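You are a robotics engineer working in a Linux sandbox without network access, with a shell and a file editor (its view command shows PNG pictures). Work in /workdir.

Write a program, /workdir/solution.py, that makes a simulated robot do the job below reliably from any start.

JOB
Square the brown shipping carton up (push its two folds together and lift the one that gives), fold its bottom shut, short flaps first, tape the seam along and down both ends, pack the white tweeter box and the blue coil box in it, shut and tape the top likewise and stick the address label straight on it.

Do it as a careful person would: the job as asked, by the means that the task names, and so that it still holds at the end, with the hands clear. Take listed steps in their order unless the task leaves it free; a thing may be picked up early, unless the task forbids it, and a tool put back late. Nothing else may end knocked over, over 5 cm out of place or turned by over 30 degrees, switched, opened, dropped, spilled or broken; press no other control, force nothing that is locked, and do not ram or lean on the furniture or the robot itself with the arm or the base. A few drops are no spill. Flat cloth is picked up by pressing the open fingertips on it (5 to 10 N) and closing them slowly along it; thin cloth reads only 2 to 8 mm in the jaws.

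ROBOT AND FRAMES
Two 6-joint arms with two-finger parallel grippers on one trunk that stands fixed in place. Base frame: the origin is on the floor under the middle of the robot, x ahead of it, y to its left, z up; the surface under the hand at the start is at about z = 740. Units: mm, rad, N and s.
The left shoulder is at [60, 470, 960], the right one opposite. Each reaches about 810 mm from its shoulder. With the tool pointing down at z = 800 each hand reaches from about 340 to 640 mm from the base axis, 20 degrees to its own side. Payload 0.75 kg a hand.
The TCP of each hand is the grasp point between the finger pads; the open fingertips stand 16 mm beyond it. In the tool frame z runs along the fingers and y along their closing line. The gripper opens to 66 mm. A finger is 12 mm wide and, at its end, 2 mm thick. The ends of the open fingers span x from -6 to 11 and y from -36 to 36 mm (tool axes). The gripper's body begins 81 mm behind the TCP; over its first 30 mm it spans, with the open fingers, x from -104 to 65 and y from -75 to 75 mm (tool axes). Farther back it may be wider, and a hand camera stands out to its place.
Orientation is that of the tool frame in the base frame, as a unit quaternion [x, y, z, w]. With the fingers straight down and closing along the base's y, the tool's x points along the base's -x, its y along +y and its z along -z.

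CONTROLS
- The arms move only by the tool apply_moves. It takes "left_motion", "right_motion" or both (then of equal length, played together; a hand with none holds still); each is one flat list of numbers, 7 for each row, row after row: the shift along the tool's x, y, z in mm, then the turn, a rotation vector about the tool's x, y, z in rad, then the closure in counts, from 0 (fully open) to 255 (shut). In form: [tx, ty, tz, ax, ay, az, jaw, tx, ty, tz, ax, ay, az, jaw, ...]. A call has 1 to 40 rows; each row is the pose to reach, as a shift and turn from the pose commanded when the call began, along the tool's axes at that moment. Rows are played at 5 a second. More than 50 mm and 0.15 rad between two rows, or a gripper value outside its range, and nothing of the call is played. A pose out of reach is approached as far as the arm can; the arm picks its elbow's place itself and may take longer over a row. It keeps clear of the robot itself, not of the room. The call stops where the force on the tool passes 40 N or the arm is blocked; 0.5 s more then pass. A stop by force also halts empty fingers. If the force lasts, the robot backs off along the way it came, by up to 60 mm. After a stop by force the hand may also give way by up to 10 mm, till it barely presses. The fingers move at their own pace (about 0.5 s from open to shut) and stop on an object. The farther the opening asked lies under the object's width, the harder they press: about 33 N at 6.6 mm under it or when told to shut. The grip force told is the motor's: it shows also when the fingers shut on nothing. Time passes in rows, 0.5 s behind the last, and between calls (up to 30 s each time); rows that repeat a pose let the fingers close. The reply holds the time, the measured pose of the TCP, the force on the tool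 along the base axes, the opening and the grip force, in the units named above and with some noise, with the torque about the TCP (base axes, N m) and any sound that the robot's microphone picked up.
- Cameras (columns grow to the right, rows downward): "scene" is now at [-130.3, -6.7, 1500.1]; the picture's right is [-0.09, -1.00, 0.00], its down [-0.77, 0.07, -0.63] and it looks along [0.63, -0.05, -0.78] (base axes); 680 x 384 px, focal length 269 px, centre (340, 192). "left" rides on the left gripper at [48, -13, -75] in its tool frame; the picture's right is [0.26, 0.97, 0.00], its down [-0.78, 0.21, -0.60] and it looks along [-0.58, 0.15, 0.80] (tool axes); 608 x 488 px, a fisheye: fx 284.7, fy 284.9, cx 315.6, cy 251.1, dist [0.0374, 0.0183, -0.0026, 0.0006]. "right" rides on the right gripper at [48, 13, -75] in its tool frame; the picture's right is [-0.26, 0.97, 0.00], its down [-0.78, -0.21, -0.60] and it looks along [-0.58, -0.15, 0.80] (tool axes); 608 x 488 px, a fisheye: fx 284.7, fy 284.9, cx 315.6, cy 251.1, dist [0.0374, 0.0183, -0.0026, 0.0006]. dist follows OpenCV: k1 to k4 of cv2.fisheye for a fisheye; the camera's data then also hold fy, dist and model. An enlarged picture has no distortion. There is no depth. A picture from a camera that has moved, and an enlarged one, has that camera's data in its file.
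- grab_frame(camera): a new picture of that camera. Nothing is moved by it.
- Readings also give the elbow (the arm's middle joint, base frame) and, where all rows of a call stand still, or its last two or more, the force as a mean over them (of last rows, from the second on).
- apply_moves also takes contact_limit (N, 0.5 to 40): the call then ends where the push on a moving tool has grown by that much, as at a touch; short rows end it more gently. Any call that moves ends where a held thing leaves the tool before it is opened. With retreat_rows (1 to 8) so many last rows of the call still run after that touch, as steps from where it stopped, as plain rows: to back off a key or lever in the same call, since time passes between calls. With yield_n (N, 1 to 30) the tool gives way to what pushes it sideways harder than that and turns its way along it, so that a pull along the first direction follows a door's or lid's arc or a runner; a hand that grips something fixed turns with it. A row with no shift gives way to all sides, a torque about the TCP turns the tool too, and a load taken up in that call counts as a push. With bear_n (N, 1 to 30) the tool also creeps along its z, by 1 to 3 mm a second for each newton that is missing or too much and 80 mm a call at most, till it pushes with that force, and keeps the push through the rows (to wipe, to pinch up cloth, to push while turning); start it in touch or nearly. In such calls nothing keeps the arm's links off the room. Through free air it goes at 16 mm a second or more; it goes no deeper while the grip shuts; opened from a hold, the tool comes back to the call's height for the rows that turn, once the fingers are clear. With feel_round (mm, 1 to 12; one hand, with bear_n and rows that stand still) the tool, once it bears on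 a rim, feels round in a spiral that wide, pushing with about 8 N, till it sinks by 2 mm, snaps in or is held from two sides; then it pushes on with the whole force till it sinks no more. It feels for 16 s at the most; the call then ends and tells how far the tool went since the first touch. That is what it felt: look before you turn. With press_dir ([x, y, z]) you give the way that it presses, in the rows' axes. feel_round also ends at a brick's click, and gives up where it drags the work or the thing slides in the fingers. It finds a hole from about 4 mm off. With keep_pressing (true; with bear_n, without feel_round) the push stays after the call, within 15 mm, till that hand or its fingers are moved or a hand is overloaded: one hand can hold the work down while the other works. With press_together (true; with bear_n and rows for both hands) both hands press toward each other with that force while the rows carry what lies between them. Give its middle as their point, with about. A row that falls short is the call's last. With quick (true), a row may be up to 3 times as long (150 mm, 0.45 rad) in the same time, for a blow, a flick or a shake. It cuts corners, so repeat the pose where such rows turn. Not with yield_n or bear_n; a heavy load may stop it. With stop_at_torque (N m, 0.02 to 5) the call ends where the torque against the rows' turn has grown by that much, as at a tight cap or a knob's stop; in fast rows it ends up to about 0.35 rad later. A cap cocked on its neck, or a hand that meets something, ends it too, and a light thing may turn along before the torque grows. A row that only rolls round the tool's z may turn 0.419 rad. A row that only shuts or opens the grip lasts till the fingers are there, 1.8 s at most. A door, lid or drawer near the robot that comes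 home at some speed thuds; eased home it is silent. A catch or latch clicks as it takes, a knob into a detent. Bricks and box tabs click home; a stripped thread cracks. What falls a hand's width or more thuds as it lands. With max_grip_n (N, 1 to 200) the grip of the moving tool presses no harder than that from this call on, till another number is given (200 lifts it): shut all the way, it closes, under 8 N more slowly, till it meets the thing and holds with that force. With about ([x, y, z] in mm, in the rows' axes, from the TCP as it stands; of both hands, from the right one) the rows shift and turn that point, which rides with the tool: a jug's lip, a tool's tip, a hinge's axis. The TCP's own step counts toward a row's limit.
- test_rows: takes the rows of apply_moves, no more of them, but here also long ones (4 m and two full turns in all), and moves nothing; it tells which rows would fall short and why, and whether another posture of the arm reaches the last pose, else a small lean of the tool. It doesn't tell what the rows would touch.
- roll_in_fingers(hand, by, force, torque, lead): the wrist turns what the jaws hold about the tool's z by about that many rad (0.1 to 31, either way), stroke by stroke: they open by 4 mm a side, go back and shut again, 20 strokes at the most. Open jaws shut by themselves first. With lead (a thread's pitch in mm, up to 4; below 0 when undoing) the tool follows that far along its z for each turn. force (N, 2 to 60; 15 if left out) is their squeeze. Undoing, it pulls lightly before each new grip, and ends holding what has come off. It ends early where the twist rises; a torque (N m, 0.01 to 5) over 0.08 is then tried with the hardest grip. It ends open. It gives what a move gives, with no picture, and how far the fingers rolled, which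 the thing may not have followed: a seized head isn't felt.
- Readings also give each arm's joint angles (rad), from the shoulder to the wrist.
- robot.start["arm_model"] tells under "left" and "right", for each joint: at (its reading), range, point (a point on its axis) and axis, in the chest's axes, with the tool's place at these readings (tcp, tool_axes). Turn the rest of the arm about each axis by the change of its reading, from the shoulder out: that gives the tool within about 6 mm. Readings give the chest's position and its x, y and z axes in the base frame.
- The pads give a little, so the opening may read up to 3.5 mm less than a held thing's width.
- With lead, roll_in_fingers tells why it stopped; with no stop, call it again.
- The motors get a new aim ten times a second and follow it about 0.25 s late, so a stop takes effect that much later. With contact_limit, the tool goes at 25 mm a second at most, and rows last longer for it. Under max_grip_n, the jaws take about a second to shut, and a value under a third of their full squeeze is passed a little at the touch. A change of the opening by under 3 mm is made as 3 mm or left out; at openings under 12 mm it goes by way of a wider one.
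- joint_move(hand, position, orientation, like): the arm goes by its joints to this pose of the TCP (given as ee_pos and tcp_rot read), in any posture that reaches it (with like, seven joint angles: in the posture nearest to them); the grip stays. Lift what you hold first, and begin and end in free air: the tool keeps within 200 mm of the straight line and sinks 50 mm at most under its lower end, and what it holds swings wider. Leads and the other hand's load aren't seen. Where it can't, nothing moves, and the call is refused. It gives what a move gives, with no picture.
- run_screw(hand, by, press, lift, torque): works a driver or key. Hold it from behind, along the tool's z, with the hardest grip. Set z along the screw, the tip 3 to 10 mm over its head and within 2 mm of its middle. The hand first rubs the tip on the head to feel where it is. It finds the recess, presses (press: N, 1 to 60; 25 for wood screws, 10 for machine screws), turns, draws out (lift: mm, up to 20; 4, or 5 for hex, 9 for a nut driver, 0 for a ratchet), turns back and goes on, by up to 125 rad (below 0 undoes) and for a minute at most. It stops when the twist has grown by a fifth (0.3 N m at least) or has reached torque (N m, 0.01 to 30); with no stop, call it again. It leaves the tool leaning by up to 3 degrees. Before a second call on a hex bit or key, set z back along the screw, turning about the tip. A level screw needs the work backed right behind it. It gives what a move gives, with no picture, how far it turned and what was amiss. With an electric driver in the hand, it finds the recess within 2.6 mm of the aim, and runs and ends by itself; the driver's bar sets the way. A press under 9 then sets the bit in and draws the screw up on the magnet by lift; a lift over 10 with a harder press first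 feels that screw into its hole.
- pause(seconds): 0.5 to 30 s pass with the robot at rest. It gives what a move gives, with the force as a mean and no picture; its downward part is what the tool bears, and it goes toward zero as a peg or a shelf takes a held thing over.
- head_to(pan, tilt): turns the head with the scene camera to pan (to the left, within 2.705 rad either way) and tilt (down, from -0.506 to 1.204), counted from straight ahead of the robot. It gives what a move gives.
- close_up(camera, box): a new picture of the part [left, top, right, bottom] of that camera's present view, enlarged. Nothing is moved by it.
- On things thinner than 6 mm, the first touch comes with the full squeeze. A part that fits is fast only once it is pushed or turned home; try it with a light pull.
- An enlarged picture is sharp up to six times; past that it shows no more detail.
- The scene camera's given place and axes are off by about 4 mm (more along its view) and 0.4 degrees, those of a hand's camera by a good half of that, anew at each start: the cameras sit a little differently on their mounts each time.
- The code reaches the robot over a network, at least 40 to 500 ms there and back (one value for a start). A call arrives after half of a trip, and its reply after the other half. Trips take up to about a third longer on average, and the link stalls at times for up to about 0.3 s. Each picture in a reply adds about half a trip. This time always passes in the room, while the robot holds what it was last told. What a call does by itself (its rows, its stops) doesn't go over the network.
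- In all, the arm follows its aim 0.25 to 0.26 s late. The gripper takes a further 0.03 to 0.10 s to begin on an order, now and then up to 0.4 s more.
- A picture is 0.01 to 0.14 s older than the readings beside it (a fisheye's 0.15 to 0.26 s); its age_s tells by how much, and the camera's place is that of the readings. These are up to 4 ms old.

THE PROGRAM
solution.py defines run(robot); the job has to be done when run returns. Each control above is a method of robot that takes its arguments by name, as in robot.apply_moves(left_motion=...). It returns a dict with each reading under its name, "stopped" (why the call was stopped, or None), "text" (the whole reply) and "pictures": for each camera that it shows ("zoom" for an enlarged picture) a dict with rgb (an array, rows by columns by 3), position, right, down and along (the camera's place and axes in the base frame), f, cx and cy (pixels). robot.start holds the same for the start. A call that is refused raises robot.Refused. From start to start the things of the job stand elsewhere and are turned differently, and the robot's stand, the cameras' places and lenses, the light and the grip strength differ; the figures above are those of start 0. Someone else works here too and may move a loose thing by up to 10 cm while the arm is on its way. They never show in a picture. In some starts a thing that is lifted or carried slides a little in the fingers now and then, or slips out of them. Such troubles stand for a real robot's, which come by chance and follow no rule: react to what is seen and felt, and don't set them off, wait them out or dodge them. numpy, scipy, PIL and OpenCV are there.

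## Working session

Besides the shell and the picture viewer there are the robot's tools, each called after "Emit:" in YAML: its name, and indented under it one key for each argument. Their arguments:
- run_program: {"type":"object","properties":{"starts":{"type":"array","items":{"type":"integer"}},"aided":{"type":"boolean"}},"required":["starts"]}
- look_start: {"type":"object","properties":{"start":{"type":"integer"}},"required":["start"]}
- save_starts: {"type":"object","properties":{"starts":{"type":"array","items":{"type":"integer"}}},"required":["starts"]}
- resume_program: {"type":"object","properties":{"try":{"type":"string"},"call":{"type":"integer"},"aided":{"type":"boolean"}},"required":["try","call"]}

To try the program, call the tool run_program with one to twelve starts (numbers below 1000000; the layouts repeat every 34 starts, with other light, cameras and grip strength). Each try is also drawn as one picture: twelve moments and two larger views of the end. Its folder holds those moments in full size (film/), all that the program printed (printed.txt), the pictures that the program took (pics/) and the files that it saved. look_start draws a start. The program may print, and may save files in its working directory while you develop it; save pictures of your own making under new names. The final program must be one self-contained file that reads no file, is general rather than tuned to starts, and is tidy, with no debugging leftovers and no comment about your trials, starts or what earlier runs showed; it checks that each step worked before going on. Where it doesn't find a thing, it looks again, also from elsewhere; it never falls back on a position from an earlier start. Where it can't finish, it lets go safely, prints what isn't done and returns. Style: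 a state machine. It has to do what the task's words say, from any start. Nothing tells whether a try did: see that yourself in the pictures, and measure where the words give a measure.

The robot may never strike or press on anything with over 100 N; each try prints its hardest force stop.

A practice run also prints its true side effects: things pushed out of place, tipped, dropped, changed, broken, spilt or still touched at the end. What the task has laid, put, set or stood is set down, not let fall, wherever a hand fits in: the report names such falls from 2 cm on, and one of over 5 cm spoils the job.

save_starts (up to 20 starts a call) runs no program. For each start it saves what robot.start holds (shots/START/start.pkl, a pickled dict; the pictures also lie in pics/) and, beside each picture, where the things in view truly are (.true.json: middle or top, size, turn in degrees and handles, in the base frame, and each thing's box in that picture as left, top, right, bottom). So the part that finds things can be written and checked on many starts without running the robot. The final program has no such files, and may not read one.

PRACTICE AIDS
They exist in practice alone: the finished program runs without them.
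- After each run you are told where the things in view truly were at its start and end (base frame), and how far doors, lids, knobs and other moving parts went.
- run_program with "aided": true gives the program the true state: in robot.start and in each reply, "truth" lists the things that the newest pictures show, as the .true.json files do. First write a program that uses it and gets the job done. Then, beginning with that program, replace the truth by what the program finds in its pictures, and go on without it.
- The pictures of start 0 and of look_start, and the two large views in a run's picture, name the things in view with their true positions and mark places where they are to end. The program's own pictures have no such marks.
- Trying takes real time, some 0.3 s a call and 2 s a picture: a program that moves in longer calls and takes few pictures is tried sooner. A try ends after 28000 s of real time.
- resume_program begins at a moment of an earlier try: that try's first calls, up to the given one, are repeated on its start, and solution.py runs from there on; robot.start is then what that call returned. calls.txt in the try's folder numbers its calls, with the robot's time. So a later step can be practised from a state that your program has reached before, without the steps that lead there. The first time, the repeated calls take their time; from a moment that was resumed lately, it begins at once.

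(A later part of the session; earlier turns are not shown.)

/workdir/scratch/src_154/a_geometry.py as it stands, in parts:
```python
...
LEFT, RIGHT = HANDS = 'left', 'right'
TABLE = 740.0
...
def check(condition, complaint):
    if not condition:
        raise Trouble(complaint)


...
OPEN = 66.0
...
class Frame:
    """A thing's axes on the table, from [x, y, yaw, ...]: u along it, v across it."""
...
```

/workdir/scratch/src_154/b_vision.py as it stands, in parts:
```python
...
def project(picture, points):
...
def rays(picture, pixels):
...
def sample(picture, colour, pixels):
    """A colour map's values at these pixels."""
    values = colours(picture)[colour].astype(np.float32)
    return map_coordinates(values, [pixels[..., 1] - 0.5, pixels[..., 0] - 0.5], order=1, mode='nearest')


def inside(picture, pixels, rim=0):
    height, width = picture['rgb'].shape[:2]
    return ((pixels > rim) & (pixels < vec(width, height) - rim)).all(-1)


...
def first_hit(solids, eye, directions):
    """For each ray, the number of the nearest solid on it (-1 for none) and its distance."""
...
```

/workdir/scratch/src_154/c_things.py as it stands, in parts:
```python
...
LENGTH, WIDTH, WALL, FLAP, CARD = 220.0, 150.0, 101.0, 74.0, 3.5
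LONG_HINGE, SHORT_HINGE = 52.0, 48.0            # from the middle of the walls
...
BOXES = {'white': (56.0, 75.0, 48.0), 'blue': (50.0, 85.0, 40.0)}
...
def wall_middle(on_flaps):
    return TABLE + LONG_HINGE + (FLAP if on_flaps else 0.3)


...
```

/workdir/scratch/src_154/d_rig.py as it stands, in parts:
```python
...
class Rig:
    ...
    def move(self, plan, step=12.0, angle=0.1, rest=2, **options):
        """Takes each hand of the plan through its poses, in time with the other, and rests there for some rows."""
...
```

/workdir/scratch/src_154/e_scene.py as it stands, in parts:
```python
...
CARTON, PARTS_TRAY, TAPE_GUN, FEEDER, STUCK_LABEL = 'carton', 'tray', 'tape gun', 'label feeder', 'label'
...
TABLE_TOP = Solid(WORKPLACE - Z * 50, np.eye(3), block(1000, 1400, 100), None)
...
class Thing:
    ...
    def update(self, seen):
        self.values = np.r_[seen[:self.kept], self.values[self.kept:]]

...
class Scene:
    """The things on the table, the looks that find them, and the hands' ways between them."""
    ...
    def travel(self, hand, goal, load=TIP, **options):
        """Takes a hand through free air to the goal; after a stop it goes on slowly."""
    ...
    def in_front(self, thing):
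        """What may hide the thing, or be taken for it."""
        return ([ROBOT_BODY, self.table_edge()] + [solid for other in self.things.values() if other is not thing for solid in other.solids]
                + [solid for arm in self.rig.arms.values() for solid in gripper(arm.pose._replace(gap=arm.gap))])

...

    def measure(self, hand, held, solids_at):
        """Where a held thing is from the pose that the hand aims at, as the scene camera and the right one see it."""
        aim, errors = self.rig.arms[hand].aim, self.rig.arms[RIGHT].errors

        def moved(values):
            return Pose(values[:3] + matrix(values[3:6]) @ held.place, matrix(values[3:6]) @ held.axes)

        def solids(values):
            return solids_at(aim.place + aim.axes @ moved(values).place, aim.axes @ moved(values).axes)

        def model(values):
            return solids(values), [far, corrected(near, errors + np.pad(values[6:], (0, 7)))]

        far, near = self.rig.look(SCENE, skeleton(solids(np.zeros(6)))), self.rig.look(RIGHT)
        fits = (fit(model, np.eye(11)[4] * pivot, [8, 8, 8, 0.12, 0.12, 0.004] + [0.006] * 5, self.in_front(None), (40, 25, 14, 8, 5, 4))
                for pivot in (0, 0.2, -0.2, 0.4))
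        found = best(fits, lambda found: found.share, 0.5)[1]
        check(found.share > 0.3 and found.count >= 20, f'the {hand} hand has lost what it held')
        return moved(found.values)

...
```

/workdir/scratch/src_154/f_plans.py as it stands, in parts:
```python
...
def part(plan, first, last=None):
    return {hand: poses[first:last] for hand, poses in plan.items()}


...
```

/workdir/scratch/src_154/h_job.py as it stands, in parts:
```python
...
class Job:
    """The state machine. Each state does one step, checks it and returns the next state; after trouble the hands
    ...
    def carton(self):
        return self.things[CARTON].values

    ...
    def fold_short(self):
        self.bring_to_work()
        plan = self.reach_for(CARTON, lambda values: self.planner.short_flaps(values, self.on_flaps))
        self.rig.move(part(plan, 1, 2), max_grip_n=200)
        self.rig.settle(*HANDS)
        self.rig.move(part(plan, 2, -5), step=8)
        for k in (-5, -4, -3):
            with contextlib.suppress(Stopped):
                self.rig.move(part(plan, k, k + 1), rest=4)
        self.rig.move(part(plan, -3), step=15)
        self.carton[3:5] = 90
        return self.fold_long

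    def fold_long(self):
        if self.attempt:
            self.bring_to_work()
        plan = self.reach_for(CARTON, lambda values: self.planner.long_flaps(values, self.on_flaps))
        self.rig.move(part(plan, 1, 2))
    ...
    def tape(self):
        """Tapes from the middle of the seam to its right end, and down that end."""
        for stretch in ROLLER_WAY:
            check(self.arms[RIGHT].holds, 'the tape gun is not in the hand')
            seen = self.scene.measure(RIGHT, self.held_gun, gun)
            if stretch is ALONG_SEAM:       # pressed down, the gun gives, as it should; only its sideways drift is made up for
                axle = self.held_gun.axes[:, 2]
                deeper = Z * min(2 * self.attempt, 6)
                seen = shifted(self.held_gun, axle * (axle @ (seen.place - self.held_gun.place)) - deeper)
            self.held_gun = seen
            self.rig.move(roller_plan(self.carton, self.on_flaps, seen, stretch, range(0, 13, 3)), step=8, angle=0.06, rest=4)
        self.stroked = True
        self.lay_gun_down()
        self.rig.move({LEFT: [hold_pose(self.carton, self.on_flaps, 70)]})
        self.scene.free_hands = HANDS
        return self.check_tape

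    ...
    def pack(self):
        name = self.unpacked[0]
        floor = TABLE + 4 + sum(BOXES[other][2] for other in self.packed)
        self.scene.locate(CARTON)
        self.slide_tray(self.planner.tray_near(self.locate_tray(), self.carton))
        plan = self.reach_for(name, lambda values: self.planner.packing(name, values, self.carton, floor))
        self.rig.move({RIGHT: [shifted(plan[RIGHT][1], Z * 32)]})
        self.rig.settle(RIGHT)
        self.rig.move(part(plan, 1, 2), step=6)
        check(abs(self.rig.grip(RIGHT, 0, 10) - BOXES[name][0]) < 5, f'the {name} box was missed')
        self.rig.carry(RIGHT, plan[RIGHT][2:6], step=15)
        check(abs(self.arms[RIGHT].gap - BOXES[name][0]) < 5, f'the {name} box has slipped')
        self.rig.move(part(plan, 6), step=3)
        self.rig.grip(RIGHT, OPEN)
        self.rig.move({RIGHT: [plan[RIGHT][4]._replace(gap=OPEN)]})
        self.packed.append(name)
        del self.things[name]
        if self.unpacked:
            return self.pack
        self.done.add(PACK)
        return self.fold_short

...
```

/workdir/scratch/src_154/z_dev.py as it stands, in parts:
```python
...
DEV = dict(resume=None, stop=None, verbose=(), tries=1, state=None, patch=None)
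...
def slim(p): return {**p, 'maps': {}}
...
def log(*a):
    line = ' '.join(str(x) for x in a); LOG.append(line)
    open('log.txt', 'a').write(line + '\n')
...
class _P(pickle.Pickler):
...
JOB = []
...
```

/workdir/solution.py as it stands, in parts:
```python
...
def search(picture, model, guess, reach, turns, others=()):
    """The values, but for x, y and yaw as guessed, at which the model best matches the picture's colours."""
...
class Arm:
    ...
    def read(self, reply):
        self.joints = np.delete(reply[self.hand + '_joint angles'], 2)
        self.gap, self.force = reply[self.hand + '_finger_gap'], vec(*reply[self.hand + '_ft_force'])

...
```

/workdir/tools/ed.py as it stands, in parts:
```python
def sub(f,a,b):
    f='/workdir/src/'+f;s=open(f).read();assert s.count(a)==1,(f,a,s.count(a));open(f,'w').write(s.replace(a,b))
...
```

```bash
cd /workdir; nproc; for r in 150 151 152 153 154; do for d in runs/${r}_*; do echo "$(stat -c %y $d/calls.txt | cut -c12-19) $(stat -c %y $d/solution.py | cut -c12-19) $d $(wc -l < $d/calls.txt)"; done; done; cat x/full.py x/r.py x/t1.py | head -40; sed -n 913,921p solution.py; sed -n 1384,1389p solution.py; sed -n 1531,1534p solution.py; cat tools/ed.py | head -20
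python3 - <<'E'
import glob,re
import numpy as np
rows=[]
for f in sorted(glob.glob('/workdir/runs/1[345]*/log.txt')):
    L=open(f).read().split('\n')
    idx=[i for i,l in enumerate(L) if l.startswith('STATE')]
    for a,b in zip(idx,idx[1:]):
        if L[a].startswith('STATE pack') and b-a>6:
            m=[l for l in L[a:b] if l.startswith('  m')]
            if len(m)>=4 and 'g6' in m[-1] and re.search(r'g[45]\d',m[-3]) and not any('!' in l for l in L[b-5:b]):
                g=re.search(r'r (\S+) lag (\S+) g(\d+)',m[-3])
                if g: rows.append([float(x) for x in g[1].split(',')]+[float(x) for x in g[2].split(',')]+[int(g[3])])
R=np.array(rows);print(len(R))
for sel in (R[:,2]<800,R[:,2]>=800): print(sel.sum(),np.percentile(R[sel][:,[2,5,6]],[0,5,50,95,100],axis=0).T)
E
```

```text
2
00:00:00 07:41:26 runs/150_start299 985
00:00:00 07:41:41 runs/150_start300 898
00:00:00 07:41:16 runs/150_start301 943
00:00:00 07:41:16 runs/150_start302 893
00:00:00 07:41:16 runs/150_start303 1002
00:00:00 07:41:27 runs/150_start304 932
00:00:00 07:41:42 runs/150_start305 895
00:00:00 07:41:15 runs/150_start306 955
00:00:00 07:41:42 runs/150_start307 899
00:00:00 07:41:38 runs/150_start308 971
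00:00:00 07:41:26 runs/150_start309 1018
00:00:00 07:41:28 runs/150_start310 1026
00:00:00 08:35:11 runs/151_start306 22
00:00:00 08:37:36 runs/152_start299 71
00:00:00 08:37:39 runs/152_start303 78
00:00:00 08:37:38 runs/152_start304 79
00:00:00 08:37:36 runs/152_start306 73
00:00:00 08:47:23 runs/153_start310 1314
00:00:00 09:40:47 runs/154_start311 953
00:00:00 09:40:58 runs/154_start312 824
00:00:00 09:40:47 runs/154_start313 910
00:00:00 09:40:57 runs/154_start314 810
00:00:00 09:40:47 runs/154_start315 886
00:00:00 09:41:10 runs/154_start316 909
00:00:00 09:40:47 runs/154_start317 896
00:00:00 09:41:09 runs/154_start318 945
00:00:00 09:41:09 runs/154_start319 879
00:00:00 09:40:57 runs/154_start320 977
00:00:00 09:41:10 runs/154_start321 864
00:00:00 09:40:57 runs/154_start322 841
DEV.update(tries=9)
def fresh(job):
    for h, arm in job.arms.items():
        arm.play = vec((0.12, 1.08, 0.38, 0.18, 0.17, 0.2), (0, -1.35, -0.34, 0, -0.04, 0)); job.rig.take_over(h)
DEV.update(resume='135_start229/m507', tries=3, stop=['fold_long2'])

def gripper(pose):
    """The gripper as solids."""
    parts = [((-6, 0, -130), block(68, 152, 116)), ((-78, 0, -112), block(76, 44, 46))]
    for side, pad in ((-1, -pose.gap / 2), (1, pose.gap / 2)):
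        parts += [((0, pad + side * 8, -14), block(24, 16, 56)), ((0, pad + side * 17, -56), block(56, 26, 32))]
    return [Solid(pose.place + pose.axes @ vec(*offset), pose.axes, shape, None) for offset, shape in parts]


def view_pose(carton, on_flaps):
    """The right hand's camera looks along the carton's top, and at its right end."""
    frame = Frame(carton)
    return put(frame(215, 0, wall_middle(on_flaps) - TABLE + LONG_HINGE + 75), tool(frame.yaw + 180, 5), OPEN)


    def packing(self, name, values, carton, floor):
        options = itertools.product((20, 15), (90, -90))
        return self.suit(functools.partial(pack_plan, name, values, carton, floor), options, CARTON, PARTS_TRAY, *BOXES)

def sub(f,a,b):
    f='/workdir/src/'+f;s=open(f).read();assert s.count(a)==1,(f,a,s.count(a));open(f,'w').write(s.replace(a,b))
def cut(f,a,b,new):
    """replace from the start of a up to the start of b"""
    f='/workdir/src/'+f;s=open(f).read();assert s.count(a)==1,(f,a,s.count(a));i=s.index(a);j=s.index(b,i+1) if b else len(s);open(f,'w').write(s[:i]+new+s[j:])
A,B,C,D,E,P,G,J='a_geometry.py b_vision.py c_things.py d_rig.py e_scene.py f_plans.py g_planner.py h_job.py'.split()
102
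51 [[765.  768.  771.  776.  779. ]
 [ -4.   -1.    2.    6.5  10. ]
 [ 55.   55.   55.   56.   56. ]]
51 [[806.  808.  811.  814.5 815. ]
 [ -3.   -1.    2.    5.5   6. ]
 [ 49.   49.   49.   50.   50. ]]
```

```bash
cd /workdir && python3 - <<'E'
import sys; sys.path.insert(0,'tools')
from ed import *
sub(E,'''    def measure(self, hand, held, solids_at):''','''    def showing(self, camera, colour, points, backdrop):
        """The share of the points that shows in a colour, of those where the camera should else see the backdrop."""
        picture = self.rig.look(camera)
        pixels = project(picture, points)
        hit = first_hit([*backdrop, *self.in_front(None)], picture['position'], rays(picture, pixels))[0]
        seen = inside(picture, pixels) & (0 <= hit) & (hit < len(backdrop))
        return sample(picture, colour, pixels[seen]).sum() / max(seen.sum(), 1)

    def measure(self, hand, held, solids_at):''')
sub(J,'''        self.carton[3:5] = 90
        return self.fold_long
''','''        self.carton[3:5] = 90
        frame, hinge = Frame(self.carton), wall_middle(self.on_flaps) - TABLE + SHORT_HINGE
        for hand, side in ((LEFT, -1), (RIGHT, 1)):
            upright = [frame(side * LENGTH / 2, across, hinge + up) for across in range(-50, 51, 5) for up in range(40, 71, 5)]
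            check(self.scene.showing(hand, 'card', upright, [TABLE_TOP]) < 0.5, f'the {hand} short flap still stands')
        return self.fold_long
''')
sub(J,'''        self.packed.append(name)
''','''        frame, top = Frame(self.carton), floor - TABLE + BOXES[name][2]
        within = [frame(along, across, top) for along in range(-60, 61, 5) for across in range(-50, 61, 5)]
        check(self.scene.showing(RIGHT, name, within, self.things[CARTON].solids) > 0.06, f'the {name} box is not in the carton')
        self.packed.append(name)
''')
sub(J,"# pressed down, the gun gives","# pressed down, the gun gives") if False else None
E
cat > x/chk.py <<'E'

DEV.update(tries=5, stop=['fold_long2'])
_showing = Scene.showing
def _logged_showing(self, camera, colour, points, backdrop, tag='after'):
    look = self.rig.look; got = []
    self.rig.look = lambda *a: got.append(look(*a)) or got[-1]
    try: v = _showing(self, camera, colour, points, backdrop)
    finally: del self.rig.look
    p = got[0]; log('  SHOW', self.rig.calls, tag, camera, colour, '%.2f' % v)
    with open('show%d.pkl' % self.rig.calls, 'wb') as o:
        q = _P(o); q.robot = self.rig.robot
        q.dump((tag, colour, {**slim(p), 'rgb': cv2.imencode('.png', p['rgb'])[1]}, np.array(points), backdrop, self.in_front(None), v, JOB[0].carton.copy(), JOB[0].on_flaps))
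    return v if tag != 'after' else (0.0 if colour == 'card' else 1.0)
Scene.showing = _logged_showing
_reach = Job.reach_for
def _reach_and_look(self, name, planner):
    if self.entering == 'pack' and name == 'white':
        pl = planner(self.things[name].values)[1]
        self.scene.travel(RIGHT, pl[RIGHT][4]._replace(gap=OPEN))
        frame = Frame(self.carton)
        self.scene.showing(RIGHT, name, [frame(a, b, 52) for a in range(-60, 61, 5) for b in range(-50, 61, 5)], self.things[CARTON].solids, 'before')
    plan = _reach(self, name, planner)
    if self.entering == 'fold_short' and name == CARTON and len(plan[LEFT]) > 14:
        self.rig.move(part(plan, -1)); keep = self.carton[3:5].copy(); self.carton[3:5] = 90
        frame, hinge = Frame(self.carton), wall_middle(self.on_flaps) - TABLE + SHORT_HINGE
        for hand, side in ((LEFT, -1), (RIGHT, 1)):
            self.scene.showing(hand, 'card', [frame(side * LENGTH / 2, a, hinge + u) for a in range(-50, 51, 5) for u in range(40, 71, 5)], [TABLE_TOP], 'before')
        self.carton[3:5] = keep; self.rig.move(part(plan, 0, 1))
    return plan
Job.reach_for = _reach_and_look
E
python3 tools/build.py x/chk.py && cat tools/mockall.sh && sed -n 1,40p tools/mock.py | cut -c1-200; grep -n "def carry_plan" -A16 src/f_plans.py
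```

```text
#!/bin/bash
# mockall.sh START... : only the failures
cd /workdir; for i in ${@:-$(seq 0 33)}; do echo $i; done | xargs -P 2 -I{} sh -c 'python3 tools/mock.py {} 2>&1 | tail -4 | tr "\n" " " | sed "s/.*| \([^|]*| [^|]*\)$/\1/; s/Not done.*mock/mock/" | cut -c1-200; echo' | grep . | sed 's/.*job is done.*mock \([0-9]*\) calls \([0-9]*\).*/ok\1(\2)/' | tr '\n' ' ' | sed 's/ \([a-z_2]* [0-9]* |\)/\n\1/g'; echo
"""kinematic dry run of solution.py: python3 tools/mock.py START..."""
import sys,pickle,runpy,json,os,glob,numpy as np
from scipy.spatial.transform import Rotation as Rot
G=runpy.run_path('/workdir/solution.py');forward,inverse,Pose,HANDS=[G[k] for k in ('forward','inverse','Pose','HANDS')]
class Mock:
    mock=True
    class Refused(Exception): pass
    def __init__(s,n):
        s.number=n;s.start=pickle.load(open(f'/workdir/shots/{n}/start.pkl','rb'));s.st=dict(s.start);s.n=0;s.rows=0;s.pics=0;s.st['stopped']=None
    def out(s): s.n+=1;return dict(s.st)
    def apply_moves(s,**k):
        for h in HANDS:
            if h+'_motion' in k:
                r=np.array(k[h+'_motion']).reshape(-1,7);P=forward(h,np.delete(s.st[h+'_joint angles'],2));x=r[-1]
                assert len(r)<=40 and (r[:,6]>=0).all() and (r[:,6]<=255).all()
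                assert np.linalg.norm(np.diff(np.vstack([[0]*3,r[:,:3]]),axis=0),axis=1).max()<50
                s.st[h+'_joint angles']=list(np.insert(inverse(h,Pose(P.place+P.axes@x[:3],P.axes@Rot.from_rotvec(x[3:6]).as_matrix())),2,0));s.st[h+'_finger_gap']=66*(1-x[6]/255)
        s.rows+=len(r);return s.out()
    def joint_move(s,**k): return s.out()
    def pause(s,**k): return s.out()
    head_to=pause
    def grab_frame(s,**k): s.pics+=1;return s.out()
    def close_up(s,**k): r=s.grab_frame();r['pictures']={'zoom':r['pictures']['scene']};return r
os.chdir('/workdir/scratch')
for n in (sys.argv[1:] if sys.argv[1]!='all' else range(34)):
    m=Mock(int(n));G['run'](m);print('mock',n,'calls',m.n,'rows',m.rows,'pics',m.pics)
112:def carry_plan(start, goal, up, lean, swing, roll):
113-    """Both hands' shut tips squeeze the standing carton and slide it from start to goal. The tools lean off their
114-    walls, and swing by so much at most toward an easy azimuth."""
115-    side = 90 * round((-72 - (start[2] + goal[2]) / 2) / 90)
116-    stations = [(start, 195, 24), (start, up, 14)]
117-    stations += [(start + (goal - start) * gone, up, 0) for gone in np.linspace(0, 1, 7)]
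118-    stations += [(goal, up, 16), (goal, 195, 24)]
119-    plan = {LEFT: [], RIGHT: []}
120-    for values, height, gap in stations:
121-        for hand, inward, easy in ((LEFT, values[2] + side, -75), (RIGHT, values[2] + side + 180, 120)):
122-            point = at(values, TABLE + height) - heading(inward) * ((WIDTH if side % 180 else LENGTH) / 2 + CARD + gap)
123-            swung = np.clip(wrap(easy - inward), -swing, swing)
124-            axes = flush(inward + swung, np.degrees(np.arcsin(sin(lean) / cos(swung))), heading(inward))
125-            plan[hand].append(put(point, axes @ turn(Z, roll), 0))
126-    return plan
127-
128-
```

```bash
cd /workdir && timeout 250 python3 tools/mock.py 1 2>&1 | tail -3 | cut -c1-600; grep SHOW scratch/log.txt
```

```text
survey 104 | survey: the left hand is held up on its way
calls 130
mock 1 calls 130 rows 584 pics 0
```

```bash
cd /workdir && head -c 500 x/t.py; echo ---; head -c 400 x/a.py; echo ---; head -c 400 x/b.py; echo ---; head -12 scratch/log.txt | cut -c1-150; cp solution.py scratch/dev_chk.py
cat scratch/src_154/[a-y]_*.py src/z_dev.py > solution.py; timeout 250 python3 tools/mock.py 1 2>&1 | tail -3 | cut -c1-300; cp scratch/dev_chk.py solution.py
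```

```text
def run(robot):
    open('log.txt', 'w'); job = Job(robot); JOB[:] = [job]; job.entering = ''
    rig = job.rig; rng = np.random.default_rng(int(abs(robot.start['left_ee_pos'][0]) * 10)); rows = []
    for h in HANDS: rig.take_over(h)
    for h in HANDS: rig.move({h: [PARK[h]]}, 40, 0.13)
    for h in HANDS:
        arm, n = job.arms[h], 0
        other = job.arms[HANDS[h == LEFT]]
        while n < 26:
            y = rng.uniform(-650, 60) if h == RIGHT else rng.uniform(-250, 250)
            p---
def fresh(job):
    for h, arm in job.arms.items():
        arm.play = vec((0.12, 1.08, 0.38, 0.18, 0.17, 0.2), (0, -1.35, -0.34, 0, -0.04, 0)); job.rig.take_over(h)
DEV.update(resume='150_start310/m802', trace=['fold_short'], stop=['take_label2'], tries=4, patch=fresh)
---
DEV.update(tries=1)
---
STATE survey 0 t=0
  m 3 l 252,204,1023 lag 12,-26,-2 g66 F-0,1,-0
  m 5 l 256,208,1022 lag 16,-22,-2 g66 F-0,1,-0
  m 7 l 257,208,1022 lag 16,-21,-2 g66 F-0,1,-0
  m 9 l 256,208,1022 lag 16,-22,-2 g66 F-0,1,-0
  m 11 l 257,208,1022 lag 17,-21,-2 g66 F-0,1,-0
  m 13 l 256,208,1022 lag 16,-22,-2 g66 F-0,1,-0
  m 15 l 257,208,1022 lag 17,-21,-2 g66 F-0,1,-0
  m 17 l 256,208,1022 lag 16,-22,-2 g66 F-0,1,-0
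  m 19 r 331,-740,1039 lag 31,0,-5 g66 F1,-1,-0
  m 21 r 319,-758,1046 lag 18,-18,2 g66 F1,-1,-0
  m 23 r 316,-760,1046 lag 16,-20,2 g66 F1,-1,-0
survey 0 | survey: the left hand is held up on its way
calls 26
mock 1 calls 26 rows 152 pics 0
```

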